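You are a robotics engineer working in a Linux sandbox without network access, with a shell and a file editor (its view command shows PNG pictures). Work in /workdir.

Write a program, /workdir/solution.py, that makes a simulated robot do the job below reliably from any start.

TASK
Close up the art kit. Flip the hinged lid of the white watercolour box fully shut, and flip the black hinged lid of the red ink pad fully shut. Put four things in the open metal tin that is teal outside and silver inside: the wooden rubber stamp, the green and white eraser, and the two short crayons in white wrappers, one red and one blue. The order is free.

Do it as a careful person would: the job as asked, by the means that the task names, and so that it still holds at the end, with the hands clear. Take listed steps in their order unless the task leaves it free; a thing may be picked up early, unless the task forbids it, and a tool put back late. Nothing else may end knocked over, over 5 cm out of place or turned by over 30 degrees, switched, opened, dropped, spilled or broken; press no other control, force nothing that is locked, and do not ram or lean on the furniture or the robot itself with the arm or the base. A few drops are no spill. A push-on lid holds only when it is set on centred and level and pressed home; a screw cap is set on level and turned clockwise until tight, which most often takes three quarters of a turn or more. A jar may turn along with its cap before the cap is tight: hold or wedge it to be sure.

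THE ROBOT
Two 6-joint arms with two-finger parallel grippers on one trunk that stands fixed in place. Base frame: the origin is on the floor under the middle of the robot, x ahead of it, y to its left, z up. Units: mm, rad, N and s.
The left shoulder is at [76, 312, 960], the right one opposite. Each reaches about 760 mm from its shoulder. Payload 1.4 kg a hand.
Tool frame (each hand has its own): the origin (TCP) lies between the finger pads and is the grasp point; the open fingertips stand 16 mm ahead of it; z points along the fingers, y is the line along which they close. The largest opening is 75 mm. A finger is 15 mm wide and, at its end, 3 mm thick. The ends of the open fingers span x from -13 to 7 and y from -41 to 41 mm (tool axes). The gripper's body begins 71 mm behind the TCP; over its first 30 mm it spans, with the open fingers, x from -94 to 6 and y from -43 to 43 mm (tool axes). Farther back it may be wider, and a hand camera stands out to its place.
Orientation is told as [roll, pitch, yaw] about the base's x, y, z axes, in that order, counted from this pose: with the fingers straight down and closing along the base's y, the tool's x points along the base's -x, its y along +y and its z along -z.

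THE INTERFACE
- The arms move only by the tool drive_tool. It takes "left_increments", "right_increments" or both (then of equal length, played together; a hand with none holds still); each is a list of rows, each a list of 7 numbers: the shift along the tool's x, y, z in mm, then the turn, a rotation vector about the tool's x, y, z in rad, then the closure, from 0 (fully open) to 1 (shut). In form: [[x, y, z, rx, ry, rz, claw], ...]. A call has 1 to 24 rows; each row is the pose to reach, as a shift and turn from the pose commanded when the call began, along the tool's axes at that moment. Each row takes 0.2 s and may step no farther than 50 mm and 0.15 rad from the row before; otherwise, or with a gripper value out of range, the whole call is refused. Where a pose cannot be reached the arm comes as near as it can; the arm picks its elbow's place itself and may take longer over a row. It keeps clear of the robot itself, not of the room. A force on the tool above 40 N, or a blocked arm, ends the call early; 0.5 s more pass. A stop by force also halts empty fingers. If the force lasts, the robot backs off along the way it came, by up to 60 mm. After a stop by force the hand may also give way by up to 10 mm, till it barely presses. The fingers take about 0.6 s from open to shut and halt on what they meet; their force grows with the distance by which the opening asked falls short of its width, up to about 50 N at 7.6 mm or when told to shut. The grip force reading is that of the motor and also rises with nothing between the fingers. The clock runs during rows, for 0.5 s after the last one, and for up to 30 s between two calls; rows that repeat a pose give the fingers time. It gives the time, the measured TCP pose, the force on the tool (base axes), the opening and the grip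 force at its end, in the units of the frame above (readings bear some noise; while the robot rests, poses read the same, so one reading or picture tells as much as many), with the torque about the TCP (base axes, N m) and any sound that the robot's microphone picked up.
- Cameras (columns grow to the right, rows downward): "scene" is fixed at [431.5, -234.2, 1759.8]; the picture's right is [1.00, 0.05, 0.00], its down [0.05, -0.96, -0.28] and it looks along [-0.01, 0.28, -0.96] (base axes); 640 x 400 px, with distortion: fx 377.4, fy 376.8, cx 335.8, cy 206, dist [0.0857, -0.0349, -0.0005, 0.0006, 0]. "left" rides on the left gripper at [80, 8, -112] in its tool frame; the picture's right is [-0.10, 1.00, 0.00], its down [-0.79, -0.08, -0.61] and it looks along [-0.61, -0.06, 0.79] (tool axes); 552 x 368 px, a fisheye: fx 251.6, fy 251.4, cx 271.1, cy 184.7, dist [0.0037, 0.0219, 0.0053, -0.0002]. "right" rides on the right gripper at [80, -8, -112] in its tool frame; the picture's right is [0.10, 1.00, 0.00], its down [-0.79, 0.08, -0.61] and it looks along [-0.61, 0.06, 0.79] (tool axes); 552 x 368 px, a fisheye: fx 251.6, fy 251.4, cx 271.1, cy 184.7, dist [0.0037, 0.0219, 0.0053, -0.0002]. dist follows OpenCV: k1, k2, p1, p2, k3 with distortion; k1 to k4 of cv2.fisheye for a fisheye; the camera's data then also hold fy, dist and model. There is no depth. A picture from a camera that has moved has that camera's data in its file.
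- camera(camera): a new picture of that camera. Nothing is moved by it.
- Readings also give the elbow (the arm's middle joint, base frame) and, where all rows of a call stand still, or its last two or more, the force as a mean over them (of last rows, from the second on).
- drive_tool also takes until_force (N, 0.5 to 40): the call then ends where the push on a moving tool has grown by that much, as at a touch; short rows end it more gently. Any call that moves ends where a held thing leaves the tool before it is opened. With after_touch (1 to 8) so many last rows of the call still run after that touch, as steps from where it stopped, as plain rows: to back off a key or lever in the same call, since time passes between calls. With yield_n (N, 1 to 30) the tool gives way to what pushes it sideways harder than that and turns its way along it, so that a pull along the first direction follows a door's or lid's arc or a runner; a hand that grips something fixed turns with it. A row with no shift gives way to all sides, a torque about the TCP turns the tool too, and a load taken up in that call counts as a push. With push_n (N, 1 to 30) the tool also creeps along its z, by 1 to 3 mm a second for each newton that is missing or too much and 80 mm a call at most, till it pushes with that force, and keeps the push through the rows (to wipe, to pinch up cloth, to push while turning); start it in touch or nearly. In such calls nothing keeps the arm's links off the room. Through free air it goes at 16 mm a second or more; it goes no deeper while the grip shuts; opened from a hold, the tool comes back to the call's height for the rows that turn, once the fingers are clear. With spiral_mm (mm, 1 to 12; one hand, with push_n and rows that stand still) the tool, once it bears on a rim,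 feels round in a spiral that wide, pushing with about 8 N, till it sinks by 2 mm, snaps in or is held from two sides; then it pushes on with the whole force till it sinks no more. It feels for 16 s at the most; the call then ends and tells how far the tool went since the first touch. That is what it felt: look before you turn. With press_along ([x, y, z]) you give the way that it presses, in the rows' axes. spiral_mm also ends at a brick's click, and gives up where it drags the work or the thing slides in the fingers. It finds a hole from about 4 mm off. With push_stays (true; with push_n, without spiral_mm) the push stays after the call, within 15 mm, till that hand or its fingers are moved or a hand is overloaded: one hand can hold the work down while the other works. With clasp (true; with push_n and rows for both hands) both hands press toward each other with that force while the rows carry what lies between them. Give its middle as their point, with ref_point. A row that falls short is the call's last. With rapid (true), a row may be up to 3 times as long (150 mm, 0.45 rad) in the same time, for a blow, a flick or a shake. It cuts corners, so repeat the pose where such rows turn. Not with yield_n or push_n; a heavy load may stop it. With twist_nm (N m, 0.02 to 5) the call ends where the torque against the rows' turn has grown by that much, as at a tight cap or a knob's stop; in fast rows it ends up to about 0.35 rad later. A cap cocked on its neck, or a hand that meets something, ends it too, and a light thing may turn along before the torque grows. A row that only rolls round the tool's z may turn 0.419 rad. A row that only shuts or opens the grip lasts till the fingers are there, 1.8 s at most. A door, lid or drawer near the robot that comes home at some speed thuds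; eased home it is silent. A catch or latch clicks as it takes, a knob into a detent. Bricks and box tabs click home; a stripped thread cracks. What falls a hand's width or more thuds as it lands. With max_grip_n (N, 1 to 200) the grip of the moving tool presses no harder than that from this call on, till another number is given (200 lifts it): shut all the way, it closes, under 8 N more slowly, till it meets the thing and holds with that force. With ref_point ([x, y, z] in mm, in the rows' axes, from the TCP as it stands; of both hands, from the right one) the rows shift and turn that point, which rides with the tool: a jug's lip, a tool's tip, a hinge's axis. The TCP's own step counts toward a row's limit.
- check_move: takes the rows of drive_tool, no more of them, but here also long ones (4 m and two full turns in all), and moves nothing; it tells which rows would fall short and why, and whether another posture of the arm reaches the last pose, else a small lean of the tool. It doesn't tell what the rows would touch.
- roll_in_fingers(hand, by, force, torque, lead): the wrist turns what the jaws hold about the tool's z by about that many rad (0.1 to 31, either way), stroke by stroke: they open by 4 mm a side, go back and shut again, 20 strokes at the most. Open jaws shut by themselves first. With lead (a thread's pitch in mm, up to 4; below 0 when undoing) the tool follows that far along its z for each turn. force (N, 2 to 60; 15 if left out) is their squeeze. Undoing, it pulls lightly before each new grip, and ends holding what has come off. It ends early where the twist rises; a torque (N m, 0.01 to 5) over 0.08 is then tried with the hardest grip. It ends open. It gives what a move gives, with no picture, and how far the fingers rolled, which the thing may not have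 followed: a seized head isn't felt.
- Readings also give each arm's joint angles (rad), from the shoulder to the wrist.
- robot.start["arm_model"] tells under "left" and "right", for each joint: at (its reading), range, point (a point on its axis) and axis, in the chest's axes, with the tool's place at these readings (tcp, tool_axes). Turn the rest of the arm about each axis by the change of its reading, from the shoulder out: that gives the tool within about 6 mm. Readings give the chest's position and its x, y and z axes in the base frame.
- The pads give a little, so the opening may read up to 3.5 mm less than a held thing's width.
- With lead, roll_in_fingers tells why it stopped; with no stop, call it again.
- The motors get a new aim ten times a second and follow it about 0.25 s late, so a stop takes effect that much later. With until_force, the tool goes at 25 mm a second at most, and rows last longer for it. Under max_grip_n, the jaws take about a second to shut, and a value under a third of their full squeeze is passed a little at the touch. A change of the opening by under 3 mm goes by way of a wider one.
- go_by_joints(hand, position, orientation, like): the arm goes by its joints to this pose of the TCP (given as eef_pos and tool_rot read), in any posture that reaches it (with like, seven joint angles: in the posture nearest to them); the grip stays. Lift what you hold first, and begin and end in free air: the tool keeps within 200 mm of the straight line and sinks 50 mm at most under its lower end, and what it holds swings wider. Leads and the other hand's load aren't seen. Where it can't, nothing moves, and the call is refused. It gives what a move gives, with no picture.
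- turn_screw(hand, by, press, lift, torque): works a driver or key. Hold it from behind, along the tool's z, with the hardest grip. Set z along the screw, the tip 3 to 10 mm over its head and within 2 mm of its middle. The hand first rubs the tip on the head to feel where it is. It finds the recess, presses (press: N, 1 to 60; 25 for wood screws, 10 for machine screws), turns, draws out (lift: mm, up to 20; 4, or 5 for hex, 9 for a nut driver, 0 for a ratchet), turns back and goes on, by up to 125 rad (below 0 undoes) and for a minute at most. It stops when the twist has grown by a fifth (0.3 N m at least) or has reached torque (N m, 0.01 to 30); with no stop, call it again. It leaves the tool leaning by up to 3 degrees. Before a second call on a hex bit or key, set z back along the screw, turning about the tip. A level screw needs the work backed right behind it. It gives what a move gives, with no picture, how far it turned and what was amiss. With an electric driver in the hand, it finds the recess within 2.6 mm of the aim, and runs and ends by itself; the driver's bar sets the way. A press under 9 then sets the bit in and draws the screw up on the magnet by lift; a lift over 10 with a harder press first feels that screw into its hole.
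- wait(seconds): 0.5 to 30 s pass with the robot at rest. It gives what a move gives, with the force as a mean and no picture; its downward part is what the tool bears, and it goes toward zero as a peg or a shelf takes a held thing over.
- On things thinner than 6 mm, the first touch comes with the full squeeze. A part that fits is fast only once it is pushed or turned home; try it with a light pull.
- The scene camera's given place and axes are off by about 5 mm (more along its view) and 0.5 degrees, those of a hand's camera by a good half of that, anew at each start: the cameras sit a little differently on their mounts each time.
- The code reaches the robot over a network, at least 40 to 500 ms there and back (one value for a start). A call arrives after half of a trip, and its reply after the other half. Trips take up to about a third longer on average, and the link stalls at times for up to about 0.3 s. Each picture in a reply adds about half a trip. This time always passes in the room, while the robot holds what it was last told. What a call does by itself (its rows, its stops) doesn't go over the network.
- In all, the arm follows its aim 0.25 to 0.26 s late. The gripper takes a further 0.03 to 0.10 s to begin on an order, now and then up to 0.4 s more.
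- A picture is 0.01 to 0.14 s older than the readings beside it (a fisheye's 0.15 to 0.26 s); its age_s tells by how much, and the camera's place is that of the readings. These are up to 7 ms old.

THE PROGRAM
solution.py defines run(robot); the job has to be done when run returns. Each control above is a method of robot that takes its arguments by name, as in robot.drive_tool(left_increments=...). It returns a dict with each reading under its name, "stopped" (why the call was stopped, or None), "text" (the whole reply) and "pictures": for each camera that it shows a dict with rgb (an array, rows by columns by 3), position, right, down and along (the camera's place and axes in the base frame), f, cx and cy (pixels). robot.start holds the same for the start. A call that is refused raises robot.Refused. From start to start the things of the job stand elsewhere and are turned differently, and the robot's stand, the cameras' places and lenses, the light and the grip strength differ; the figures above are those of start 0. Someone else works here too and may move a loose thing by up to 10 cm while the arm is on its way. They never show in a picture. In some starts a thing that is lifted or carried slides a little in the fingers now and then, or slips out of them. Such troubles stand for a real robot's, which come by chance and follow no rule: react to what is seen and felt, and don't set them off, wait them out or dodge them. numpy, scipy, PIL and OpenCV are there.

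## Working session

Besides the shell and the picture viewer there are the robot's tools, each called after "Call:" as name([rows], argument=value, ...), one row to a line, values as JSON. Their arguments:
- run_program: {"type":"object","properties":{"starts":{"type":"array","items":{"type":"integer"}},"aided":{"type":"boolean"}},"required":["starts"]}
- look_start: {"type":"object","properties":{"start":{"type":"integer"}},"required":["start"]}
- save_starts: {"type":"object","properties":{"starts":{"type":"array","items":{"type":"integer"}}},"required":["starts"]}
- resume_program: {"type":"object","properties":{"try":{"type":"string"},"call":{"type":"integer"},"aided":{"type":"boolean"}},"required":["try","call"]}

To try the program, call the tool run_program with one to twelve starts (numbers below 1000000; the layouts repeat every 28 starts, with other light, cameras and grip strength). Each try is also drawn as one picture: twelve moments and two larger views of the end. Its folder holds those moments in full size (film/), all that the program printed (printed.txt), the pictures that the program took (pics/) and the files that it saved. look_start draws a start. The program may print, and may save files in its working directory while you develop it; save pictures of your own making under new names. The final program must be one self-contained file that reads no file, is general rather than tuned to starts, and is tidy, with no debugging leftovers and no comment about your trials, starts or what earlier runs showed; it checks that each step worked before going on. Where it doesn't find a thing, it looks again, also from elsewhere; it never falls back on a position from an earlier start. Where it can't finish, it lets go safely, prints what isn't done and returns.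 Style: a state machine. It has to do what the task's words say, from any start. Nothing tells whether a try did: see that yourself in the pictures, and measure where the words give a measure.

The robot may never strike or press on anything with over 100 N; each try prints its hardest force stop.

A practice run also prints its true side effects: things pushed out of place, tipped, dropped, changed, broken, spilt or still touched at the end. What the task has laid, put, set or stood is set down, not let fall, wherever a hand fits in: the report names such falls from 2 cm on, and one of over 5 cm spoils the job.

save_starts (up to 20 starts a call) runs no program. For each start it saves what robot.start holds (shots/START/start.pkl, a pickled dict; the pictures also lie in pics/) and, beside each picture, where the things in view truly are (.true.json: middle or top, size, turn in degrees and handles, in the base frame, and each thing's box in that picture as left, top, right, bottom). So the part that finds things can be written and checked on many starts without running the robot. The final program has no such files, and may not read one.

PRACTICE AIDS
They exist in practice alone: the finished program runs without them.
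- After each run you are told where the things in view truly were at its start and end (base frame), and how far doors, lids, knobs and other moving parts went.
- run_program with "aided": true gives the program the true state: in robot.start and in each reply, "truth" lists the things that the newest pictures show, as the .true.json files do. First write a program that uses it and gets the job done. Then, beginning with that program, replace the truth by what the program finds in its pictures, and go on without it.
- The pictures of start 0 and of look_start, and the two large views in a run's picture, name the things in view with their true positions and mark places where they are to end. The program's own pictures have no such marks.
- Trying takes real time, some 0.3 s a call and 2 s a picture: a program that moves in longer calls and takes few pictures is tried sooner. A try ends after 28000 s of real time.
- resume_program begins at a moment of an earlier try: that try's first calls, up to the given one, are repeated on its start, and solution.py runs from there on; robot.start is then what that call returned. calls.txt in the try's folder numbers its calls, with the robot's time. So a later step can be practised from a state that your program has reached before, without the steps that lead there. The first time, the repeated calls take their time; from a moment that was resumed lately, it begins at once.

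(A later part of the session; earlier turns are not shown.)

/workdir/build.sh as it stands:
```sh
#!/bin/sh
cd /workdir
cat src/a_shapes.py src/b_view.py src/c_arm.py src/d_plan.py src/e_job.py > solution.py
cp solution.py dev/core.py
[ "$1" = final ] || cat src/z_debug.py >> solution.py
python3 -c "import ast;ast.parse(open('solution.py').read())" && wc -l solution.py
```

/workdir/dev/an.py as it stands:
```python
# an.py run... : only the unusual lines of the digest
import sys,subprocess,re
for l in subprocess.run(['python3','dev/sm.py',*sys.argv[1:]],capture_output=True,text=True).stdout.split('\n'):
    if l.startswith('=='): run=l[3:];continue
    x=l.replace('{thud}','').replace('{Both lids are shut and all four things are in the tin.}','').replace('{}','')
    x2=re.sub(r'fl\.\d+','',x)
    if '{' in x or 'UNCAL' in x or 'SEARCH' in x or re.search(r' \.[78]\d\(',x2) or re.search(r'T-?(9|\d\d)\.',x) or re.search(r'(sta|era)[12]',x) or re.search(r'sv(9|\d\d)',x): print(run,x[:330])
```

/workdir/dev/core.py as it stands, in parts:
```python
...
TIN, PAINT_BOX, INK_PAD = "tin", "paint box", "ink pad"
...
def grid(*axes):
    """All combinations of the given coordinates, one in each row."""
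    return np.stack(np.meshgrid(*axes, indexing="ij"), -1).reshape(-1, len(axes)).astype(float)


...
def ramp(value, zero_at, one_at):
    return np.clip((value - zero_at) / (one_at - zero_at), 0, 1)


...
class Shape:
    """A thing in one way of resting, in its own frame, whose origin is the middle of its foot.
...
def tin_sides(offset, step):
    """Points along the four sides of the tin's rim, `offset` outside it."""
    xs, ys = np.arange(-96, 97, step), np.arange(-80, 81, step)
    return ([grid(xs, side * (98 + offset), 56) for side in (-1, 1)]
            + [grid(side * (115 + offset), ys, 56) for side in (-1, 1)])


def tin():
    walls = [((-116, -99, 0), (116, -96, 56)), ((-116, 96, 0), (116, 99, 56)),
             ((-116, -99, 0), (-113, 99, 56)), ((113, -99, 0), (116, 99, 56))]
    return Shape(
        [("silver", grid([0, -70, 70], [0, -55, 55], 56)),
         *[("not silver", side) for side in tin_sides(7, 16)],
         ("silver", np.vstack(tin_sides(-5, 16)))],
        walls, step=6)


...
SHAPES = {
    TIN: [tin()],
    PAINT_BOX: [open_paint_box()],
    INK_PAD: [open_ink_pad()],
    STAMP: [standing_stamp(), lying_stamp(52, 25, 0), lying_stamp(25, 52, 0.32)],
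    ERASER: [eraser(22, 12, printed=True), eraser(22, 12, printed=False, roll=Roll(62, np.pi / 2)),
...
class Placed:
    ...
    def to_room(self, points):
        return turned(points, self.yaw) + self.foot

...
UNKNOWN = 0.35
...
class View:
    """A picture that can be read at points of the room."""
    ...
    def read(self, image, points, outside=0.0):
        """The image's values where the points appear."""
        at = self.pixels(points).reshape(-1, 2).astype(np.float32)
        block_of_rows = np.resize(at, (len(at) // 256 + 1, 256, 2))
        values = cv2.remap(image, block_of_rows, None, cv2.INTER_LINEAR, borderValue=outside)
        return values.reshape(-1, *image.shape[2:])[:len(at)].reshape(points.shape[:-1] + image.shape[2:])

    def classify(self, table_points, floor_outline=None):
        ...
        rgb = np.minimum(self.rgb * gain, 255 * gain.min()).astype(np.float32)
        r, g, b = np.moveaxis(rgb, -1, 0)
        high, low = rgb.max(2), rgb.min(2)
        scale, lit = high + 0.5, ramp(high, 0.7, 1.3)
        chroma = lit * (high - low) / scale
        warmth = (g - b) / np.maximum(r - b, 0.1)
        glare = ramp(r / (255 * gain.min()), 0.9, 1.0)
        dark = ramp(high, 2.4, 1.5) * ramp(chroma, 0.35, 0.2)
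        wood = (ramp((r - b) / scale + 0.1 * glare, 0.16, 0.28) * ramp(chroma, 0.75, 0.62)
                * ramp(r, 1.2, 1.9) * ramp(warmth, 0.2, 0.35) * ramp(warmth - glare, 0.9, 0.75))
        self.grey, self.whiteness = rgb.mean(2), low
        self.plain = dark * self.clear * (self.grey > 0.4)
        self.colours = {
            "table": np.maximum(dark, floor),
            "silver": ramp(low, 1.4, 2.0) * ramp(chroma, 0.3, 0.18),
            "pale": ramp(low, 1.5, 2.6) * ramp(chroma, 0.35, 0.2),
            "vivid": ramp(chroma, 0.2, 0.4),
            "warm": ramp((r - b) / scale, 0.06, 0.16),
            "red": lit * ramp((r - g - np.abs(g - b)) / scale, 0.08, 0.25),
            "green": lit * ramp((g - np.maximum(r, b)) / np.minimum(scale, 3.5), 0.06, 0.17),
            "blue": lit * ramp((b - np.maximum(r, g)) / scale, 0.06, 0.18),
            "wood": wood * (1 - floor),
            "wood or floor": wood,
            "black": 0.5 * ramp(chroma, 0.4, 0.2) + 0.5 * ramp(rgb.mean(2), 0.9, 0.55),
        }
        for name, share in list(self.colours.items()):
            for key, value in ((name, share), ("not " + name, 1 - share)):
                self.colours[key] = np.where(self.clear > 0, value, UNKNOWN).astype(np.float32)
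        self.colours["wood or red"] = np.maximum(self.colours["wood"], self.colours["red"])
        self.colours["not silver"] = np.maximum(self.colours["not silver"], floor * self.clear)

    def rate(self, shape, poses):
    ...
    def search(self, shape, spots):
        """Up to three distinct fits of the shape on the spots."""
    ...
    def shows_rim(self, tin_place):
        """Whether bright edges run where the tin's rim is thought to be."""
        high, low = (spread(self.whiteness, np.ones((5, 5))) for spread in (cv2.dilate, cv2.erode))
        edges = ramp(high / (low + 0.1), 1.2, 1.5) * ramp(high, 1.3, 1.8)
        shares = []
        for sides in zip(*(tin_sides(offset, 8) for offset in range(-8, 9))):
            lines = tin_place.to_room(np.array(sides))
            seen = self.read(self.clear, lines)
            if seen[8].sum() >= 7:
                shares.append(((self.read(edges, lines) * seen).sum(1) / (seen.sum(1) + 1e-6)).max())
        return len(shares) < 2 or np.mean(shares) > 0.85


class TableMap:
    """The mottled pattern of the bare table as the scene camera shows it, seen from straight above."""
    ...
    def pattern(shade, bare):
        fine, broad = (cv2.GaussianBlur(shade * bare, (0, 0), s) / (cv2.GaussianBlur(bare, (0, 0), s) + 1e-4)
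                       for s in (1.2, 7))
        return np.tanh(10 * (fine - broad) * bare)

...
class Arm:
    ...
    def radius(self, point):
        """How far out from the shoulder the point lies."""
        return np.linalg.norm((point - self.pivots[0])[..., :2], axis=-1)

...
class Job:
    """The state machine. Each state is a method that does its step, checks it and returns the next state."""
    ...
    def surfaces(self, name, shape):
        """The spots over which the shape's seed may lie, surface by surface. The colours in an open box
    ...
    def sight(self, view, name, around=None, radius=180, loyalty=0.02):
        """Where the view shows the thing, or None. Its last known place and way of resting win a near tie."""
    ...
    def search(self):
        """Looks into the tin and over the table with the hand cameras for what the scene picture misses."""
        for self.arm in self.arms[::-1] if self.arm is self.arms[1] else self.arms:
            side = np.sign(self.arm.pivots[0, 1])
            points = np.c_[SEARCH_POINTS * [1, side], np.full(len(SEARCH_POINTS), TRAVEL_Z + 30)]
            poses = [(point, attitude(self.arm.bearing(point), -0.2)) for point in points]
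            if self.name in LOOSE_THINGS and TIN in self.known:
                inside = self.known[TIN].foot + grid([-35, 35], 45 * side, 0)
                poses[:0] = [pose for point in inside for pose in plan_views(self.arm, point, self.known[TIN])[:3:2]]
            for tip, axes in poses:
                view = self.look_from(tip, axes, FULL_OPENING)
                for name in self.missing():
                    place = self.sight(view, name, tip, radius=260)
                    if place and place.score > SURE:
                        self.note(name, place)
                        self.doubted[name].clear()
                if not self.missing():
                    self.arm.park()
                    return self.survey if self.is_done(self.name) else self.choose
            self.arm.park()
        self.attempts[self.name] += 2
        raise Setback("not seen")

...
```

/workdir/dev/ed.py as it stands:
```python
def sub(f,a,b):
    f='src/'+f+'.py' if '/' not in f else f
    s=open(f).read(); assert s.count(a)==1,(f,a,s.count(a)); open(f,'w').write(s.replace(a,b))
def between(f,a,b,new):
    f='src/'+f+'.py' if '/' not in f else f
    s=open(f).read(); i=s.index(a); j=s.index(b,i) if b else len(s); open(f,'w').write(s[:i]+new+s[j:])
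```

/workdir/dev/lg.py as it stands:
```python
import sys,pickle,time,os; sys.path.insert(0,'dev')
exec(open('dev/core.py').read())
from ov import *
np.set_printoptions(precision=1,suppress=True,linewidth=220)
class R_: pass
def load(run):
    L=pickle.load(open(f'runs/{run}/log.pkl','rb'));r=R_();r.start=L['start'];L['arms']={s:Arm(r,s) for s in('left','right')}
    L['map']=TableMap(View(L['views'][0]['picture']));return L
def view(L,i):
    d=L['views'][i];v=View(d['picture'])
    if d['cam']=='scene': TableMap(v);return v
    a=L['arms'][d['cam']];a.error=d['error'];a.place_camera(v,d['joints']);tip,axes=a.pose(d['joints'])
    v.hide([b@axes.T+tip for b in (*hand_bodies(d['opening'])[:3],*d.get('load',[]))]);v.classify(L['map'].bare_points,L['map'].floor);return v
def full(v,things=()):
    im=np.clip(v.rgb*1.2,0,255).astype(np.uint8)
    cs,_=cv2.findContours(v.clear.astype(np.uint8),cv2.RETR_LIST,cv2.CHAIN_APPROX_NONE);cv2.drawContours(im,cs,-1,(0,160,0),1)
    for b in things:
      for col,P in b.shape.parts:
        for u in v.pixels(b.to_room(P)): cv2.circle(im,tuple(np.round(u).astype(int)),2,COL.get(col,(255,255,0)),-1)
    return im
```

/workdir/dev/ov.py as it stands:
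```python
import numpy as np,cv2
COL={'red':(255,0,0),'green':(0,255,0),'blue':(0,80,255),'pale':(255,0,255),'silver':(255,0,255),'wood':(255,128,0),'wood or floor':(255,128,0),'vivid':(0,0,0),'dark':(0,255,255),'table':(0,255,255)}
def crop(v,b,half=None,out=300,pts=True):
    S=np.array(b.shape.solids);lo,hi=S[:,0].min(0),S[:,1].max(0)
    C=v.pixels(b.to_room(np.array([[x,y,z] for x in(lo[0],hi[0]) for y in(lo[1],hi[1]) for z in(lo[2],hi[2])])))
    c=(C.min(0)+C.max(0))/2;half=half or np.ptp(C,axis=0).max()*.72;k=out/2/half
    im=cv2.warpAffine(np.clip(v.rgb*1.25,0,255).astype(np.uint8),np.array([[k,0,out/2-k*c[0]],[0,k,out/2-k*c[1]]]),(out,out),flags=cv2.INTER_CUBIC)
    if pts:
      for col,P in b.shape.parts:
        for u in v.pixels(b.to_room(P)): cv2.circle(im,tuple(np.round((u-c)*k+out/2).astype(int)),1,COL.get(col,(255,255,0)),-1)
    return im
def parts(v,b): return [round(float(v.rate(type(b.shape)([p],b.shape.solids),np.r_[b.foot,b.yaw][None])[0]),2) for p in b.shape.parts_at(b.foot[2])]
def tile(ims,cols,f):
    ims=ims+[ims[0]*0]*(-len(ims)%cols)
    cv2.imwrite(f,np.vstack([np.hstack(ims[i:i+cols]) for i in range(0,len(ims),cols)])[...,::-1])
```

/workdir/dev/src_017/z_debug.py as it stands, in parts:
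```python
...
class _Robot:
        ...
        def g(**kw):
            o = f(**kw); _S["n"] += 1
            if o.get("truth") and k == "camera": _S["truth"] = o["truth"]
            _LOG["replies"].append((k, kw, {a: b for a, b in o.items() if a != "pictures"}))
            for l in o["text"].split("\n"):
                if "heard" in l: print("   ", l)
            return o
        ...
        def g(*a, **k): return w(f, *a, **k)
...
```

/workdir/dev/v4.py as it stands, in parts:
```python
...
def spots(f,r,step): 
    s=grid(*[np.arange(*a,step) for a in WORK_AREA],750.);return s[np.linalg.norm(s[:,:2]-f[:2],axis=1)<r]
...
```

```bash
cd /workdir && python3 - <<'E'
import sys; sys.path.insert(0,'dev')
from lg import *
L=pickle.load(open('runs/033_start338/log.pkl','rb'))
sc=[v for v in L['views'] if v['cam']=='scene']
v=View(sc[0]['picture']);m=TableMap(v);print(m.edge)
pat=np.clip(128+127*m.pattern(m.shade,m.bare),0,255).astype(np.uint8)
top=np.dstack([pat]*3)[::-1,::-1]
im=np.zeros((400+top.shape[0],740,3),np.uint8);im[:400,:640]=v.rgb;im[400:]=top
cv2.imwrite('dev/m1.png',im[...,::-1])
E
```

```text
[361.7   0. ]
```

View /workdir/dev/m1.png

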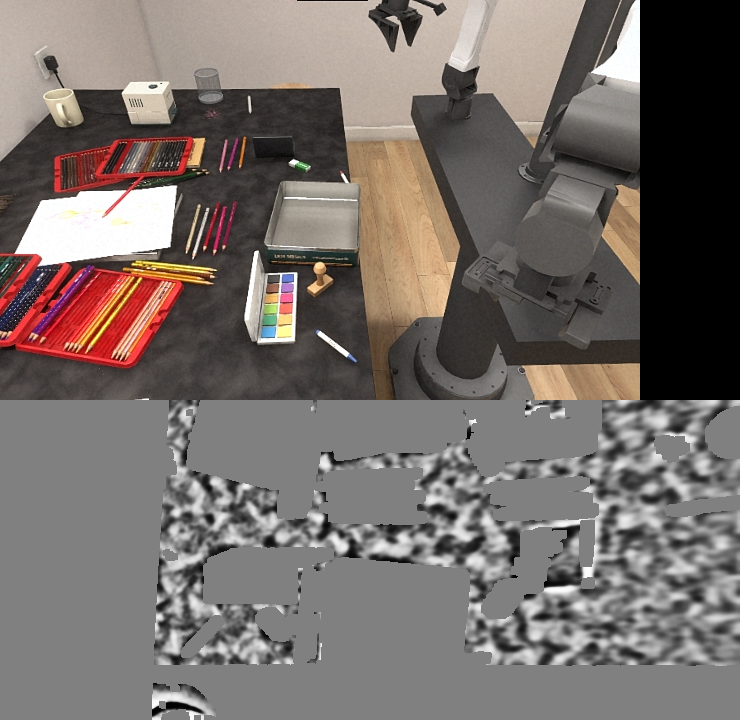

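```bash
cd /workdir && python3 - <<'E'
import sys; sys.path.insert(0,'dev')
from ed import *
sub('b_view','''        self.colours["not silver"] = np.maximum(self.colours["not silver"], floor * self.clear)
''','')
sub('b_view','''            "silver": ramp(low, 1.4, 2.0) * ramp(chroma, 0.3, 0.18),
''','''            "silver": silver * (1 - floor),
            "silver or floor": silver,
''')
sub('b_view','''        wood = (ramp((r - b)''','''        silver = ramp(low, 1.4, 2.0) * ramp(chroma, 0.3, 0.18)
        wood = (ramp((r - b)''')
sub('a_shapes','''("silver", np.vstack(tin_sides(-5, 16)))''','''("silver or floor", np.vstack(tin_sides(-5, 16)))''')
E
./build.sh; cat > dev/tn5.py <<'E'
# tin in scene views and hand views of logged runs
from lg import *
import glob
np.set_printoptions(precision=0)
sh=SHAPES[TIN][0]
for run in sys.argv[1:]:
    L=load(run);r=R_();r.start=L['start'];job=Job(r);job.map=L['map']
    v=view(L,[i for i,d in enumerate(L['views']) if d['cam']=='scene'][0]);job.map=L['map']=TableMap(v)
    t=job.sight(v,TIN);o=[]
    for i,d in enumerate(L['views'][:60]):
        if d['cam']=='scene' or d['state'] not in('search','check_tin','carry','view_thing'): continue
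        v=view(L,i)
        rim=t.to_room(np.vstack(tin_sides(0,16)));seen=v.read(v.clear,rim).mean()
        if seen<0.45: continue
        f=job.sight(v,TIN,t.foot,120)
        o.append(f"{d['state'][:3]}{seen:.1f}:"+(f"{100*f.score:.0f},{np.linalg.norm(f.foot-t.foot):.0f},{np.degrees((f.yaw-t.yaw+np.pi/2)%np.pi-np.pi/2):.0f}" if f else '-'))
    print(run,t.foot,round(t.score,2),' '.join(o[:14]),flush=True)
E
export OMP_NUM_THREADS=1; (python3 dev/tn5.py 033_start338 033_start343 033_start256 033_start421 > dev/c1.txt & python3 dev/tn5.py 033_start427 033_start373 033_start321 033_start362 >dev/c2.txt; wait); cat dev/c1.txt dev/c2.txt
```

```text
1466 solution.py
033_start338 [463.  36. 750.] 0.8 sea0.8:89,46,4 sea0.8:80,80,3 sea0.6:80,65,27 sea0.8:90,46,5 sea0.8:80,80,2 sea0.6:78,68,29 sea0.8:95,5,4 sea0.8:83,46,4 sea0.5:- sea0.5:74,108,6 sea0.8:89,20,-85 sea0.8:81,81,2 sea0.5:- sea0.8:91,46,4
033_start343 [ 501. -125.  750.] 0.98 vie0.6:81,29,90 vie0.6:82,10,-2 car0.7:85,25,-89 che0.7:93,7,-0 car0.9:90,6,-1 che0.8:92,1,-0 vie0.7:82,28,-89 vie0.6:79,29,-89 car0.7:86,5,-3 che0.5:81,43,-1 car0.7:84,9,1 che0.7:89,12,1
033_start256 [470. -22. 750.] 1.0 car0.7:94,5,0 che0.5:84,7,0 vie0.8:81,8,-1 vie0.6:- car0.7:90,6,0 che0.6:82,3,0 vie0.5:- vie0.5:- car0.6:81,39,-0 che0.6:88,2,-0 car0.6:90,4,-1 che0.6:90,2,-2 che0.7:95,5,1
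033_start421 [460. -36. 750.] 1.0 vie0.8:86,2,-0 vie0.8:82,4,-0 car0.7:89,4,0 che0.5:78,25,89 car0.7:93,3,-0 che0.7:91,4,0 car0.8:85,28,89 che0.5:81,39,89 car0.7:90,3,-0 che0.8:90,4,0
033_start427 [ 488. -133.  750.] 0.97 vie0.6:80,26,-2 vie0.6:81,37,-0 car0.7:86,26,-89 che0.7:91,11,-0 car0.7:81,57,26 che0.7:87,18,-90 vie0.6:83,14,87 vie0.6:80,30,-90 car0.7:86,6,-0 che0.5:81,43,-1 car0.7:84,6,1 che0.6:89,5,1
033_start373 [557.  18. 750.] 0.91 vie0.9:82,5,0 vie0.8:78,6,-1 car0.7:86,1,-2 che0.6:87,7,-0 car0.7:90,6,0 che0.6:79,4,-0 vie0.8:77,41,-88 vie0.5:- car0.7:78,61,2 che0.7:83,45,-0 car0.7:77,31,38 che0.6:82,62,-90
033_start321 [471.  -8. 750.] 1.0 vie0.6:81,2,0 vie0.5:76,20,3 car0.7:93,4,-1 che0.5:78,4,-0 car0.7:94,3,-1 che0.7:94,3,-1 car0.7:86,19,-88 che0.7:91,4,-1 vie0.5:- car0.6:89,36,-0 che0.7:96,3,-1
033_start362 [512. -73. 750.] 0.98 car0.7:94,3,-2 che0.6:94,5,-1 car0.6:92,4,-2 che0.7:89,3,-1 vie0.8:85,1,-1 vie0.6:75,4,-1 car0.8:91,2,-1 che0.7:96,2,0 sea0.7:95,2,1 sea0.7:91,5,-2 vie0.8:84,6,-1 vie0.7:77,4,-1 car0.5:78,96,-83 che0.6:86,60,-88
```

```bash
cd /workdir && cat > dev/tn6.py <<'E'
# tin model variants in scene views and hand views of logged runs
from lg import *
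np.set_printoptions(precision=0)
base=SHAPES[TIN][0]
def variant(kind):
    P=list(base.parts)
    if kind=='one': P.append(('rim',np.vstack(tin_sides(0,16))))
    if kind=='four': P+=[('rim',s) for s in tin_sides(0,16)]
    if kind=='four2': P=[P[0],('not silver',np.vstack(tin_sides(7,16))),P[-1]]+[('rim',s) for s in tin_sides(0,16)]
    if kind=='two': P+=[('rim',np.vstack(tin_sides(0,16)[:2])),('rim',np.vstack(tin_sides(0,16)[2:]))]
    return Shape(P,base.solids,step=6)
V={k:variant(k) for k in ('none','one','two','four','four2')}
def addrim(v):
    high, low = (spread(v.whiteness, np.ones((5, 5))) for spread in (cv2.dilate, cv2.erode))
    e=ramp(high / (low + 0.1), 1.2, 1.5) * ramp(high, 1.3, 1.8)
    v.colours['rim']=np.where(v.clear>0,e,UNKNOWN).astype(np.float32)
res={k:[] for k in V}
for run in sys.argv[2:]:
    L=load(run);r=R_();r.start=L['start'];job=Job(r)
    i0=[i for i,d in enumerate(L['views']) if d['cam']=='scene'][0]
    v=view(L,i0);job.map=L['map']=TableMap(v);addrim(v)
    o=[]
    for k,sh in V.items():
        SHAPES[TIN]=[sh];t=job.sight(v,TIN);o.append(f"{k} {t.foot[:2]} {np.degrees(t.yaw)%180:.0f} {t.score:.2f}" if t else k+' -')
        if k=='two': ref=t
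    print(run[4:],*o,sep=' | ',flush=True);n=0
    for i,d in enumerate(L['views'][:60]):
        if d['cam']=='scene' or d['state'] not in('search','check_tin','carry','view_thing'): continue
        v=view(L,i);addrim(v)
        if v.read(v.clear,ref.to_room(np.vstack(tin_sides(0,16)))).mean()<0.45: continue
        n+=1
        if n>10: break
        for k,sh in V.items():
            SHAPES[TIN]=[sh];f=job.sight(v,TIN,ref.foot,120)
            res[k].append((f.score,np.linalg.norm(f.foot-ref.foot),abs(np.degrees((f.yaw-ref.yaw+np.pi/2)%np.pi-np.pi/2))) if f else (0,999,0))
pickle.dump(res,open(sys.argv[1],'wb'))
E
export OMP_NUM_THREADS=1; (timeout 560 python3 dev/tn6.py dev/r1.pkl 033_start338 033_start343 033_start256 033_start421 > dev/c1.txt & timeout 560 python3 dev/tn6.py dev/r2.pkl 033_start427 033_start373 033_start321 033_start362 >dev/c2.txt; wait); cat dev/c1.txt dev/c2.txt; python3 - <<'E'
import pickle,numpy as np
a,b=[pickle.load(open(f'dev/r{i}.pkl','rb')) for i in (1,2)]
for k in a:
    r=np.array(a[k]+b[k]);good=(r[:,1]<13)&(r[:,2]<6)
    print(k,len(r),'good',good.sum(),'good>.85',(good&(r[:,0]>.85)).sum(),'bad>.85',(~good&(r[:,0]>.85)).sum(),'bad>.8',(~good&(r[:,0]>.8)).sum(),'max bad',r[~good,0].max().round(2))
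E
```

```text
start338 | none [463.  36.] 81 0.80 | one [456.  38.] 83 0.82 | two [456.  38.] 83 0.84 | four [457.  38.] 83 0.86 | four2 [458.  38.] 84 0.97
start343 | none [ 501. -125.] 174 0.98 | one [ 500. -125.] 174 0.99 | two [ 500. -125.] 174 0.99 | four [ 500. -125.] 174 0.99 | four2 [ 501. -125.] 174 0.98
start256 | none [470. -22.] 5 1.00 | one [470. -22.] 5 1.00 | two [470. -21.] 5 1.00 | four [470. -21.] 5 1.00 | four2 [470. -21.] 5 1.00
start421 | none [460. -36.] 105 1.00 | one [459. -36.] 105 1.00 | two [459. -36.] 105 1.00 | four [459. -36.] 105 1.00 | four2 [459. -36.] 105 1.00
start427 | none [ 488. -133.] 173 0.97 | one [ 486. -132.] 174 0.97 | two [ 485. -132.] 174 0.98 | four [ 485. -133.] 174 0.98 | four2 [ 484. -133.] 174 0.98
start373 | none [557.  18.] 173 0.91 | one [557.  19.] 173 0.92 | two [557.  19.] 173 0.93 | four [557.  19.] 173 0.95 | four2 [557.  22.] 173 0.99
start321 | none [471.  -8.] 97 1.00 | one [470.  -8.] 97 1.00 | two [470.  -8.] 97 1.00 | four [470.  -7.] 97 0.99 | four2 [470.  -8.] 97 0.99
start362 | none [512. -73.] 94 0.98 | one [512. -73.] 94 0.99 | two [512. -72.] 94 0.99 | four [512. -72.] 94 0.99 | four2 [511. -72.] 94 1.00
none 80 good 43 good>.85 32 bad>.85 8 bad>.8 22 max bad 0.9
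one 80 good 59 good>.85 32 bad>.85 0 bad>.8 4 max bad 0.84
two 80 good 65 good>.85 35 bad>.85 0 bad>.8 3 max bad 0.81
four 80 good 64 good>.85 36 bad>.85 0 bad>.8 0 max bad 0.75
four2 80 good 73 good>.85 40 bad>.85 0 bad>.8 0 max bad 0.79
```

```bash
cd /workdir && python3 - <<'E'
import sys; sys.path.insert(0,'dev')
from ed import *
sub('a_shapes','''         *[("not silver", side) for side in tin_sides(7, 16)],
         ("silver or floor", np.vstack(tin_sides(-5, 16)))],
''','''         ("not silver", np.vstack(tin_sides(7, 16))),
         ("silver or floor", np.vstack(tin_sides(-5, 16))),
         *[("bright edge", side) for side in tin_sides(0, 16)]],
''')
sub('b_view','''        high, low = (spread(self.whiteness, np.ones((5, 5))) for spread in (cv2.dilate, cv2.erode))
        edges = ramp(high / (low + 0.1), 1.2, 1.5) * ramp(high, 1.3, 1.8)
        shares = []
''','''        edges, shares = self.colours["bright edge"], []
''')
sub('b_view','''        self.grey, self.whiteness = rgb.mean(2), low
''','''        brightest, darkest = (spread(low, np.ones((5, 5))) for spread in (cv2.dilate, cv2.erode))
        self.grey, self.whiteness = rgb.mean(2), low
''')
sub('b_view','''            "black": 0.5''','''            "bright edge": ramp(brightest / (darkest + 0.1), 1.2, 1.5) * ramp(brightest, 1.3, 1.8),
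            "black": 0.5''')
sub('e_job','''                inside = self.known[TIN].foot + grid([-35, 35], 45 * side, 0)
''','''                inside = self.known[TIN].foot + grid([-35, 35], 45 * side, 0)
                inside = inside[self.arm.radius(inside) < 620]
''')
E
./build.sh; cat > dev/tn7.py <<'E'
# tin in all scene pictures: best score, best far false score, and offset from the truth
from lg import *
import json,glob
np.set_printoptions(precision=0)
pics=[(n,p) for n,p in pickle.load(open('dev/scenes.pkl','rb')) if n.startswith('runs')]
pics+=[(d,None) for d in sorted(glob.glob('shots/*'),key=lambda d:int(d.split('/')[1]))]
r=R_();r.start=pickle.load(open('shots/338/start.pkl','rb'));sh=SHAPES[TIN][0];S=[]
for n,p in pics[int(sys.argv[1])::2]:
    c=None
    if p is None:
        p=pickle.load(open(n+'/start.pkl','rb'))['pictures']['scene']
        T=json.load(open(n+'/pics/000_scene.true.json'));T=T if isinstance(T,list) else T['things']
        c=[x for x in T if x['name']=='pencil tin' and 'centre' in x]
    job=Job(r);v=View(p);job.map=TableMap(v);spots=job.surfaces(TIN,sh)[0]
    f=max(v.search(sh,spots),key=lambda f:f.score)
    far=max([g.score for g in v.search(sh,spots[np.linalg.norm(spots-f.foot,axis=1)>110])],default=0)
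    d=np.linalg.norm(f.foot[:2]-c[0]['centre'][:2]) if c else 0; a=abs((np.degrees(f.yaw)-c[0]['yaw']+90)%180-90) if c else 0
    S.append((f.score,far))
    if f.score<0.9 or far>0.72 or d>30 or a>4: print(n,f'{f.score:.2f} far {far:.2f} d {d:.0f} a {a:.0f}',flush=True)
print(len(S),np.percentile(S,[0,5,50,95,100],axis=0).T*100)
E
export OMP_NUM_THREADS=1; (timeout 570 python3 dev/tn7.py 0 > dev/c1.txt 2>&1 & timeout 570 python3 dev/tn7.py 1 >dev/c2.txt 2>&1; wait); cat dev/c1.txt dev/c2.txt | head -60
```

```text
1468 solution.py
shots/4 0.84 far 0.65 d 12 a 2
shots/235 0.90 far 0.55 d 10 a 0
shots/330 0.90 far 0.53 d 9 a 1
180 [[ 84.  95. 100. 100. 100.]
 [  0.  38.  49.  57.  65.]]
shots/228 0.87 far 0.59 d 9 a 4
shots/245 0.84 far 0.54 d 9 a 0
shots/251 0.90 far 0.60 d 11 a 0
shots/307 0.88 far 0.53 d 1 a 0
shots/421 0.87 far 0.54 d 17 a 3
180 [[ 84.  94. 100. 100. 100.]
 [  0.  44.  51.  62.  66.]]
```

```bash
cd /workdir && python3 - <<'E'
import json,glob,numpy as np,cv2
rows=[]
for f in glob.glob('shots/*/pics/000_scene.json'):
    j=json.load(open(f));s=int(f.split('/')[1]);d=f[:-14]
    br=[cv2.imread(d+f'000_{c}.png').astype(float) for c in('scene','left','right')]
    rows.append((s,j['along'][2],j['position'][2],j['f']/ (j['position'][2]-750),*[np.median(b) for b in br],*[cv2.Laplacian(cv2.GaussianBlur(b.mean(2),(0,0),.7),cv2.CV_64F).std()/b.mean() for b in br]))
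a=np.array(rows);a=a[a[:,0]>=240]
for c,n in enumerate(['','along','z','res','sc','l','r','sharp sc','sharp l','sharp r']):
    if c: o=a[np.argsort(a[:,c])];print(n,[(int(x[0]),round(x[c],3)) for x in o[:3]],[(int(x[0]),round(x[c],3)) for x in o[-3:]])
E
```

```text
along [(240, np.float64(-1.0)), (367, np.float64(-0.998)), (327, np.float64(-0.998))] [(438, np.float64(-0.901)), (362, np.float64(-0.88)), (338, np.float64(-0.618))]
z [(338, np.float64(1438.8)), (359, np.float64(1741.2)), (430, np.float64(1747.2))] [(395, np.float64(2174.3)), (419, np.float64(2175.4)), (272, np.float64(2176.4))]
res [(407, np.float64(0.29)), (327, np.float64(0.298)), (345, np.float64(0.303))] [(439, np.float64(0.528)), (331, np.float64(0.532)), (338, np.float64(0.636))]
sc [(300, np.float64(58.0)), (275, np.float64(59.0)), (438, np.float64(62.0))] [(377, np.float64(111.0)), (416, np.float64(117.0)), (321, np.float64(127.0))]
l [(284, np.float64(62.0)), (303, np.float64(65.0)), (352, np.float64(67.0))] [(372, np.float64(119.0)), (422, np.float64(123.0)), (331, np.float64(128.0))]
r [(352, np.float64(49.0)), (284, np.float64(56.0)), (415, np.float64(59.0))] [(245, np.float64(110.0)), (345, np.float64(110.0)), (412, np.float64(119.0))]
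sharp sc [(376, np.float64(0.072)), (331, np.float64(0.077)), (391, np.float64(0.078))] [(272, np.float64(0.156)), (382, np.float64(0.165)), (308, np.float64(0.165))]
sharp l [(245, np.float64(0.045)), (372, np.float64(0.046)), (369, np.float64(0.048))] [(252, np.float64(0.118)), (352, np.float64(0.126)), (367, np.float64(0.131))]
sharp r [(288, np.float64(0.053)), (428, np.float64(0.053)), (244, np.float64(0.055))] [(430, np.float64(0.135)), (320, np.float64(0.135)), (415, np.float64(0.14))]
```

Call:
run_program(starts=[338,407,327,300,284,245,372,288], aided=true)

```text
start 338: the program ran to its end; ended at 314 s after 158 calls; force stops 0; side effects: none; picture: runs/034_start338/film.png
truly, at the start (base frame, mm): paint box lid middle [579.0, 270.0, 792.0], turned to 95.0 degrees (shut 0.0, open 180.0); ink pad lid middle [580.0, -258.0, 793.0], turned to 100.1 degrees (shut 0.0, open 180.0); rubber stamp middle [456.0, 227.0, 784.0], turned 43.0 degrees; tin top [462.0, 50.0, 754.0], turned -96.0 degrees; eraser middle [508.0, -216.0, 756.0], turned -38.0 degrees; crayon middle [430.0, 363.0, 754.0], turned 137.0 degrees; crayon middle [383.0, -142.0, 754.0], turned -75.0 degrees; pencil tin middle [462.0, 50.0, 778.0], turned -96.0 degrees; ink pad middle [580.0, -306.0, 756.0], turned 0.0 degrees; box of watercolours middle [536.0, 270.0, 756.0], turned -90.0 degrees; mulberry pencil middle [666.0, 28.0, 754.0], turned -91.0 degrees; fuchsia pencil middle [687.0, 44.0, 754.0], turned -89.0 degrees
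truly, at the end (base frame, mm): paint box lid middle [536.0, 270.0, 764.0], turned to -0.0 degrees (shut 0.0, open 180.0); ink pad lid middle [584.0, -310.0, 764.0], turned to -0.0 degrees (shut 0.0, open 180.0); rubber stamp middle [426.0, 111.0, 788.0], turned 39.0 degrees; tin top [462.0, 50.0, 754.0], turned -96.0 degrees; eraser middle [488.0, -11.0, 760.0], turned 40.0 degrees; crayon middle [414.0, 40.0, 758.0], turned 129.0 degrees; crayon middle [500.0, 61.0, 758.0], turned 130.0 degrees
truly, parts that move: paint box lid turns from 0 (shut) to 180 (open) degrees: 95 at the start, -0 to 95 on the way, -0 at the end; ink pad lid turns from 0 (shut) to 180 (open) degrees: 100.1 at the start, -0 to 100.1 on the way, -0 at the end; swatch book cover turns from 0 (shut) to 185 (open) degrees: -0 at the start, -0 to -0 on the way, -0 at the end

start 407: the program ran to its end; ended at 263 s after 138 calls; force stops 0; side effects: none; picture: runs/034_start407/film.png
truly, at the start (base frame, mm): paint box lid middle [629.0, 270.0, 792.0], turned to 95.0 degrees (shut 0.0, open 180.0); ink pad lid middle [630.0, -258.0, 793.0], turned to 100.1 degrees (shut 0.0, open 180.0); rubber stamp middle [454.0, 230.0, 784.0], turned 122.0 degrees; tin top [570.0, 0.0, 754.0], turned -90.0 degrees; eraser middle [487.0, -298.0, 756.0], turned 14.0 degrees; crayon middle [535.0, 446.0, 754.0], turned 91.0 degrees; crayon middle [448.0, -112.0, 754.0], turned 97.0 degrees; pencil tin middle [570.0, 0.0, 778.0], turned -90.0 degrees; box of watercolours middle [586.0, 270.0, 756.0], turned -90.0 degrees; ink pad middle [630.0, -306.0, 756.0], turned 0.0 degrees
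truly, at the end (base frame, mm): paint box lid middle [587.0, 270.0, 764.0], turned to -0.0 degrees (shut 0.0, open 180.0); ink pad lid middle [631.0, -310.0, 764.0], turned to -0.0 degrees (shut 0.0, open 180.0); rubber stamp middle [526.0, 60.0, 788.0], turned 92.0 degrees; tin top [570.0, 2.0, 754.0], turned -90.0 degrees; eraser middle [582.0, -28.0, 760.0], turned 1.0 degrees; crayon middle [523.0, -31.0, 758.0], turned -67.0 degrees; crayon middle [586.0, -72.0, 758.0], turned 24.0 degrees
truly, parts that move: paint box lid turns from 0 (shut) to 180 (open) degrees: 95 at the start, -0 to 95 on the way, -0 at the end; ink pad lid turns from 0 (shut) to 180 (open) degrees: 100.1 at the start, -0 to 100.1 on the way, -0 at the end; swatch book cover turns from 0 (shut) to 185 (open) degrees: -0 at the start, -0 to -0 on the way, -0 at the end

start 327: the program ran to its end; ended at 258 s after 140 calls; force stops 0; side effects: none; picture: runs/034_start327/film.png
truly, at the start (base frame, mm): paint box lid middle [579.0, 220.0, 792.0], turned to 95.0 degrees (shut 0.0, open 180.0); ink pad lid middle [580.0, -308.0, 793.0], turned to 100.1 degrees (shut 0.0, open 180.0); rubber stamp middle [413.0, 203.0, 784.0], turned -169.0 degrees; tin top [514.0, -41.0, 754.0], turned 168.0 degrees; eraser middle [588.0, -242.0, 756.0], turned 34.0 degrees; crayon middle [464.0, 319.0, 754.0], turned 78.0 degrees; crayon middle [456.0, -382.0, 754.0], turned -131.0 degrees; pencil tin middle [514.0, -41.0, 778.0], turned 168.0 degrees; box of watercolours middle [536.0, 220.0, 756.0], turned -90.0 degrees; ink pad middle [580.0, -356.0, 756.0], turned 0.0 degrees
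truly, at the end (base frame, mm): paint box lid middle [536.0, 220.0, 764.0], turned to -0.0 degrees (shut 0.0, open 180.0); ink pad lid middle [583.0, -359.0, 764.0], turned to -0.0 degrees (shut 0.0, open 180.0); rubber stamp middle [464.0, 11.0, 788.0], turned 169.0 degrees; tin top [514.0, -41.0, 754.0], turned 168.0 degrees; eraser middle [510.0, -70.0, 760.0], turned 33.0 degrees; crayon middle [449.0, -60.0, 758.0], turned -81.0 degrees; crayon middle [564.0, -86.0, 758.0], turned -125.0 degrees
truly, parts that move: paint box lid turns from 0 (shut) to 180 (open) degrees: 95 at the start, -0 to 95 on the way, -0 at the end; ink pad lid turns from 0 (shut) to 180 (open) degrees: 100.1 at the start, -0 to 100.1 on the way, -0 at the end; swatch book cover turns from 0 (shut) to 185 (open) degrees: -0 at the start, -0 to -0 on the way, -0 at the end

start 300: the program ran to its end; ended at 265 s after 128 calls; force stops 0; side effects: none; picture: runs/034_start300/film.png
truly, at the start (base frame, mm): paint box lid middle [629.0, 270.0, 792.0], turned to 95.0 degrees (shut 0.0, open 180.0); ink pad lid middle [630.0, -258.0, 793.0], turned to 100.1 degrees (shut 0.0, open 180.0); rubber stamp middle [512.0, 185.0, 784.0], turned -123.0 degrees; tin top [521.0, -33.0, 754.0], turned 1.0 degrees; eraser middle [532.0, -191.0, 756.0], turned 27.0 degrees; crayon middle [469.0, 414.0, 754.0], turned 177.0 degrees; crayon middle [456.0, -330.0, 754.0], turned -163.0 degrees; pencil tin middle [521.0, -33.0, 778.0], turned 1.0 degrees; ink pad middle [630.0, -306.0, 756.0], turned 0.0 degrees; box of watercolours middle [586.0, 270.0, 756.0], turned -90.0 degrees
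truly, at the end (base frame, mm): paint box lid middle [588.0, 270.0, 764.0], turned to -0.0 degrees (shut 0.0, open 180.0); ink pad lid middle [633.0, -311.0, 764.0], turned to -0.0 degrees (shut 0.0, open 180.0); rubber stamp middle [460.0, 7.0, 788.0], turned -158.0 degrees; tin top [521.0, -33.0, 754.0], turned 1.0 degrees; eraser middle [533.0, -62.0, 760.0], turned 24.0 degrees; crayon middle [473.0, -74.0, 758.0], turned 136.0 degrees; crayon middle [528.0, -3.0, 758.0], turned -156.0 degrees
truly, parts that move: paint box lid turns from 0 (shut) to 180 (open) degrees: 95 at the start, -0 to 95 on the way, -0 at the end; ink pad lid turns from 0 (shut) to 180 (open) degrees: 100.1 at the start, -0 to 100.1 on the way, -0 at the end; swatch book cover turns from 0 (shut) to 185 (open) degrees: -0 at the start, -0 to -0 on the way, -0 at the end

start 284: the program ran to its end; ended at 281 s after 133 calls; force stops 0; side effects: none; picture: runs/034_start284/film.png
truly, at the start (base frame, mm): paint box lid middle [529.0, 220.0, 792.0], turned to 95.0 degrees (shut 0.0, open 180.0); ink pad lid middle [530.0, -308.0, 793.0], turned to 100.1 degrees (shut 0.0, open 180.0); rubber stamp middle [360.0, 140.0, 784.0], turned -94.0 degrees; tin top [470.0, -22.0, 754.0], turned -175.0 degrees; eraser middle [367.0, -380.0, 756.0], turned 28.0 degrees; crayon middle [357.0, 244.0, 754.0], turned -167.0 degrees; crayon middle [475.0, -221.0, 754.0], turned 100.0 degrees; pencil tin middle [470.0, -22.0, 778.0], turned -175.0 degrees; ink pad middle [530.0, -356.0, 756.0], turned 0.0 degrees; box of watercolours middle [486.0, 220.0, 756.0], turned -90.0 degrees; tangerine pencil middle [626.0, -346.0, 754.0], turned -88.0 degrees; mulberry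 pencil middle [616.0, -22.0, 754.0], turned -91.0 degrees; magenta pencil middle [652.0, -338.0, 754.0], turned -91.0 degrees; fuchsia pencil middle [636.0, -6.0, 754.0], turned -89.0 degrees; rose pink pencil middle [678.0, -330.0, 754.0], turned -87.0 degrees; carmine pencil middle [657.0, -20.0, 754.0], turned -92.0 degrees
truly, at the end (base frame, mm): paint box lid middle [486.0, 220.0, 764.0], turned to -0.0 degrees (shut 0.0, open 180.0); ink pad lid middle [532.0, -358.0, 764.0], turned to -0.0 degrees (shut 0.0, open 180.0); rubber stamp middle [408.0, 13.0, 788.0], turned -108.0 degrees; tin top [470.0, -22.0, 754.0], turned -175.0 degrees; eraser middle [416.0, -70.0, 760.0], turned 5.0 degrees; crayon middle [476.0, 25.0, 758.0], turned 140.0 degrees; crayon middle [487.0, -67.0, 758.0], turned -130.0 degrees; ink pad middle [532.0, -358.0, 756.0], turned 0.0 degrees
truly, parts that move: paint box lid turns from 0 (shut) to 180 (open) degrees: 95 at the start, -0 to 95 on the way, -0 at the end; ink pad lid turns from 0 (shut) to 180 (open) degrees: 100.1 at the start, -0 to 100.1 on the way, -0 at the end; swatch book cover turns from 0 (shut) to 185 (open) degrees: -0 at the start, -0 to -0 on the way, -0 at the end

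start 245: the program ran to its end; ended at 248 s after 130 calls; force stops 0; side effects: none; picture: runs/034_start245/film.png
truly, at the start (base frame, mm): paint box lid middle [579.0, 220.0, 792.0], turned to 95.0 degrees (shut 0.0, open 180.0); ink pad lid middle [580.0, -308.0, 793.0], turned to 100.1 degrees (shut 0.0, open 180.0); rubber stamp middle [450.0, 241.0, 784.0], turned 42.0 degrees; tin top [501.0, -23.0, 754.0], turned -4.0 degrees; eraser middle [545.0, -168.0, 756.0], turned 178.0 degrees; crayon middle [417.0, 377.0, 754.0], turned 93.0 degrees; crayon middle [498.0, -267.0, 754.0], turned 78.0 degrees; pencil tin middle [501.0, -23.0, 778.0], turned -4.0 degrees; ink pad middle [580.0, -356.0, 756.0], turned 0.0 degrees; mulberry pencil middle [666.0, -22.0, 754.0], turned -91.0 degrees; box of watercolours middle [536.0, 220.0, 756.0], turned -90.0 degrees; fuchsia pencil middle [686.0, -6.0, 754.0], turned -89.0 degrees
truly, at the end (base frame, mm): paint box lid middle [537.0, 220.0, 764.0], turned to -0.0 degrees (shut 0.0, open 180.0); ink pad lid middle [583.0, -362.0, 764.0], turned to -0.0 degrees (shut 0.0, open 180.0); rubber stamp middle [443.0, 21.0, 788.0], turned -4.0 degrees; tin top [502.0, -26.0, 754.0], turned -4.0 degrees; eraser middle [500.0, -25.0, 760.0], turned -163.0 degrees; crayon middle [450.0, -53.0, 758.0], turned -49.0 degrees; crayon middle [528.0, -73.0, 758.0], turned 41.0 degrees
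truly, parts that move: paint box lid turns from 0 (shut) to 180 (open) degrees: 95 at the start, -0 to 95 on the way, -0 at the end; ink pad lid turns from 0 (shut) to 180 (open) degrees: 100.1 at the start, -0 to 100.1 on the way, -0 at the end; swatch book cover turns from 0 (shut) to 185 (open) degrees: -0 at the start, -0 to -0 on the way, -0 at the end

start 372: the program ran to its end; ended at 247 s after 128 calls; force stops 0; side effects: none; picture: runs/034_start372/film.png
truly, at the start (base frame, mm): paint box lid middle [629.0, 270.0, 792.0], turned to 95.0 degrees (shut 0.0, open 180.0); ink pad lid middle [630.0, -258.0, 793.0], turned to 100.1 degrees (shut 0.0, open 180.0); rubber stamp middle [440.0, 199.0, 784.0], turned -131.0 degrees; tin top [562.0, 18.0, 754.0], turned -11.0 degrees; eraser middle [566.0, -152.0, 756.0], turned 11.0 degrees; crayon middle [500.0, 369.0, 754.0], turned 40.0 degrees; crayon middle [485.0, -217.0, 754.0], turned -28.0 degrees; pencil tin middle [562.0, 18.0, 778.0], turned -11.0 degrees; ink pad middle [630.0, -306.0, 756.0], turned 0.0 degrees
truly, at the end (base frame, mm): paint box lid middle [587.0, 270.0, 764.0], turned to -0.0 degrees (shut 0.0, open 180.0); ink pad lid middle [632.0, -311.0, 764.0], turned to -0.0 degrees (shut 0.0, open 180.0); rubber stamp middle [497.0, 76.0, 788.0], turned -124.0 degrees; tin top [562.0, 18.0, 754.0], turned -11.0 degrees; eraser middle [561.0, -2.0, 760.0], turned 34.0 degrees; crayon middle [497.0, -1.0, 758.0], turned -57.0 degrees; crayon middle [584.0, -40.0, 758.0], turned 34.0 degrees
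truly, parts that move: paint box lid turns from 0 (shut) to 180 (open) degrees: 95 at the start, -0 to 95 on the way, -0 at the end; ink pad lid turns from 0 (shut) to 180 (open) degrees: 100.1 at the start, -0 to 100.1 on the way, -0 at the end; swatch book cover turns from 0 (shut) to 185 (open) degrees: -0 at the start, -0 to -0 on the way, -0 at the end

start 288: the program ran to its end; ended at 241 s after 135 calls; force stops 0; side effects: none; picture: runs/034_start288/film.png
truly, at the start (base frame, mm): paint box lid middle [629.0, 270.0, 792.0], turned to 95.0 degrees (shut 0.0, open 180.0); ink pad lid middle [630.0, -258.0, 793.0], turned to 100.1 degrees (shut 0.0, open 180.0); rubber stamp middle [440.0, 199.0, 784.0], turned -131.0 degrees; tin top [562.0, 18.0, 754.0], turned -11.0 degrees; eraser middle [566.0, -152.0, 756.0], turned 11.0 degrees; crayon middle [500.0, 369.0, 754.0], turned 40.0 degrees; crayon middle [485.0, -217.0, 754.0], turned -28.0 degrees; pencil tin middle [562.0, 18.0, 778.0], turned -11.0 degrees; ink pad middle [630.0, -306.0, 756.0], turned 0.0 degrees; box of watercolours middle [586.0, 270.0, 756.0], turned -90.0 degrees
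truly, at the end (base frame, mm): paint box lid middle [589.0, 270.0, 764.0], turned to -0.0 degrees (shut 0.0, open 180.0); ink pad lid middle [633.0, -310.0, 764.0], turned to -0.0 degrees (shut 0.0, open 180.0); rubber stamp middle [497.0, 78.0, 788.0], turned -123.0 degrees; tin top [562.0, 18.0, 754.0], turned -11.0 degrees; eraser middle [569.0, -18.0, 760.0], turned 58.0 degrees; crayon middle [499.0, 4.0, 758.0], turned -57.0 degrees; crayon middle [554.0, 40.0, 758.0], turned 78.0 degrees
truly, parts that move: paint box lid turns from 0 (shut) to 180 (open) degrees: 95 at the start, -0 to 95 on the way, -0 at the end; ink pad lid turns from 0 (shut) to 180 (open) degrees: 100.1 at the start, -0 to 100.1 on the way, -0 at the end; swatch book cover turns from 0 (shut) to 185 (open) degrees: -0 at the start, -0 to -0 on the way, -0 at the end
```

```bash
cd /workdir; cp dev/core.py dev/core_034.py; python3 dev/an.py 034 2>&1 | cut -c1-200 | head -50; python3 dev/an.py 033 2>&1 | grep -v -A100 start338 | cut -c1-160 | grep -v '^$' | head -0; cat dev/fixture.py | head -50; cat dev/fixture2.py | head -40
```

```text
034_start245 blue c@39: blu 1(-2,-13) blu 1(-2,-13) g[-10 0 92.6] T2.1 w6.6 <mv14 sv2> T2.5 blu .89(-1,-9)
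034_start284 red cr@107: red 1(1,-7) red 1(2,-8) g[-10 0 -80.6] T-5.0 w6.6 T-5.3 red .77(4,-2) END t=280 cpu=47  
034_start288 red cr@108: red .99(-4,-1) red 1(-4,-1) g[-30 0 -28.2] T-2.9 w6.8 UNCAL T-2.5 red 1(-6,0) END t=241 cpu=36  
034_start338 {v2 red crayon NOT FOUND 0.60}
034_start338 stamp@3: sta .99(-5,-8) sta .99(-6,-8) g[-10 0 -16.9] w21.5 T-0.9 sta .99(-8,-10) {v7 red crayon NOT FOUND 0.59}
034_start338 paint @26: pai .98(-7,-7)  T1.7 {v10 red crayon NOT FOUND 0.60}
034_start338 blue c@39: blu .99(-3,-8) blu .99(-2,-8) g[-10 -0 -43.6] T1.0 w7.0 T2.4 blu 1(-5,-15) {v15 red crayon NOT FOUND 0.60}
034_start338 ink pa@63: {ink pad: out of both arms' reach} RECOVER@63 {v16 red crayon NOT FOUND 0.59} SEARCH@64 {v17 ink pad NOT FOUND 0.72} {v18 ink pad NOT FOUND 0.62} {v19 ink pad NOT FOUND 0.61} {
034_start338 ink pa@84: ink .99(-3,-24) fl.84  T5.0 {v28 red crayon NOT FOUND 0.60}
034_start338 eraser@98: era 1(-6,-20) era 1(-7,-20) g[-10 0 -37.5] T4.4 w21.5 T4.9 era 1(-7,-14) {v33 red crayon NOT FOUND 0.60} SEARCH@121 {v34 red crayon NOT FOUND 0.69} red 1(-10,-17)
# fixture.py 'jobs' 'drops' : solution.py whose first carry of each named thing lets it fall (practice only)
import sys,subprocess
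subprocess.run(['./build.sh'])
open('solution.py','a').write(f'''

JOBS={sys.argv[1]}
_DROPS={sys.argv[2]}
@_wrap(Job,"carry")
def _(f,s):
    if _DROPS.get(s.name):
        x,y,z,yaw,pitch,roll=_DROPS[s.name].pop(0)
        tip,axes=s.arm.pose(s.arm.aim)
        if x=="tin": x,y=s.known[TIN].foot[:2]+[-20,y]
        elif x is None: x,y=s.known[s.name].foot[:2]
        ax=attitude(s.arm.bearing([x,y,0])+np.radians(yaw),np.radians(pitch),np.radians(roll))
        s.arm.move((np.array([x,y,TRAVEL_Z]),ax),(np.array([x,y,z]),ax),pace=22)
        s.arm.set_fingers(75)
        raise Setback("TEST DROP")
    return f(s)
''')
# fixture2.py yaw_deg : solution.py that first lays the standing stamp on a side (practice only)
import sys,subprocess
subprocess.run(['./build.sh'])
open('solution.py','a').write(f'''

object.__setattr__(SHAPES[STAMP][0],"roll",Roll(24,np.radians({sys.argv[1]})))
@_wrap(Job,"roll")
def _(f,s):
    o=f(s); object.__setattr__(SHAPES[STAMP][0],"roll",None); return o
@_wrap(Job,"__init__")
def _(f,s,r):
    f(s,r); s.attempts.update({{n:99 for n in JOBS if n!=STAMP}}); s.attempts[STAMP]=5
''')
```

```bash
cd /workdir && python3 dev/fixture.py '(STAMP, PAINT_BOX, BLUE_CRAYON, INK_PAD, ERASER, RED_CRAYON)' '{STAMP:[(None,None,815,0,-35,20)],ERASER:[(None,None,790,20,-10,40)],BLUE_CRAYON:[("tin",40,835,0,-10,0)]}' && tail -18 solution.py | head -5
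```

```text
1468 solution.py
    print(" " * 2600)
    _pk.dump(_LOG, open("log.pkl", "wb"))


JOBS=(STAMP, PAINT_BOX, BLUE_CRAYON, INK_PAD, ERASER, RED_CRAYON)
```

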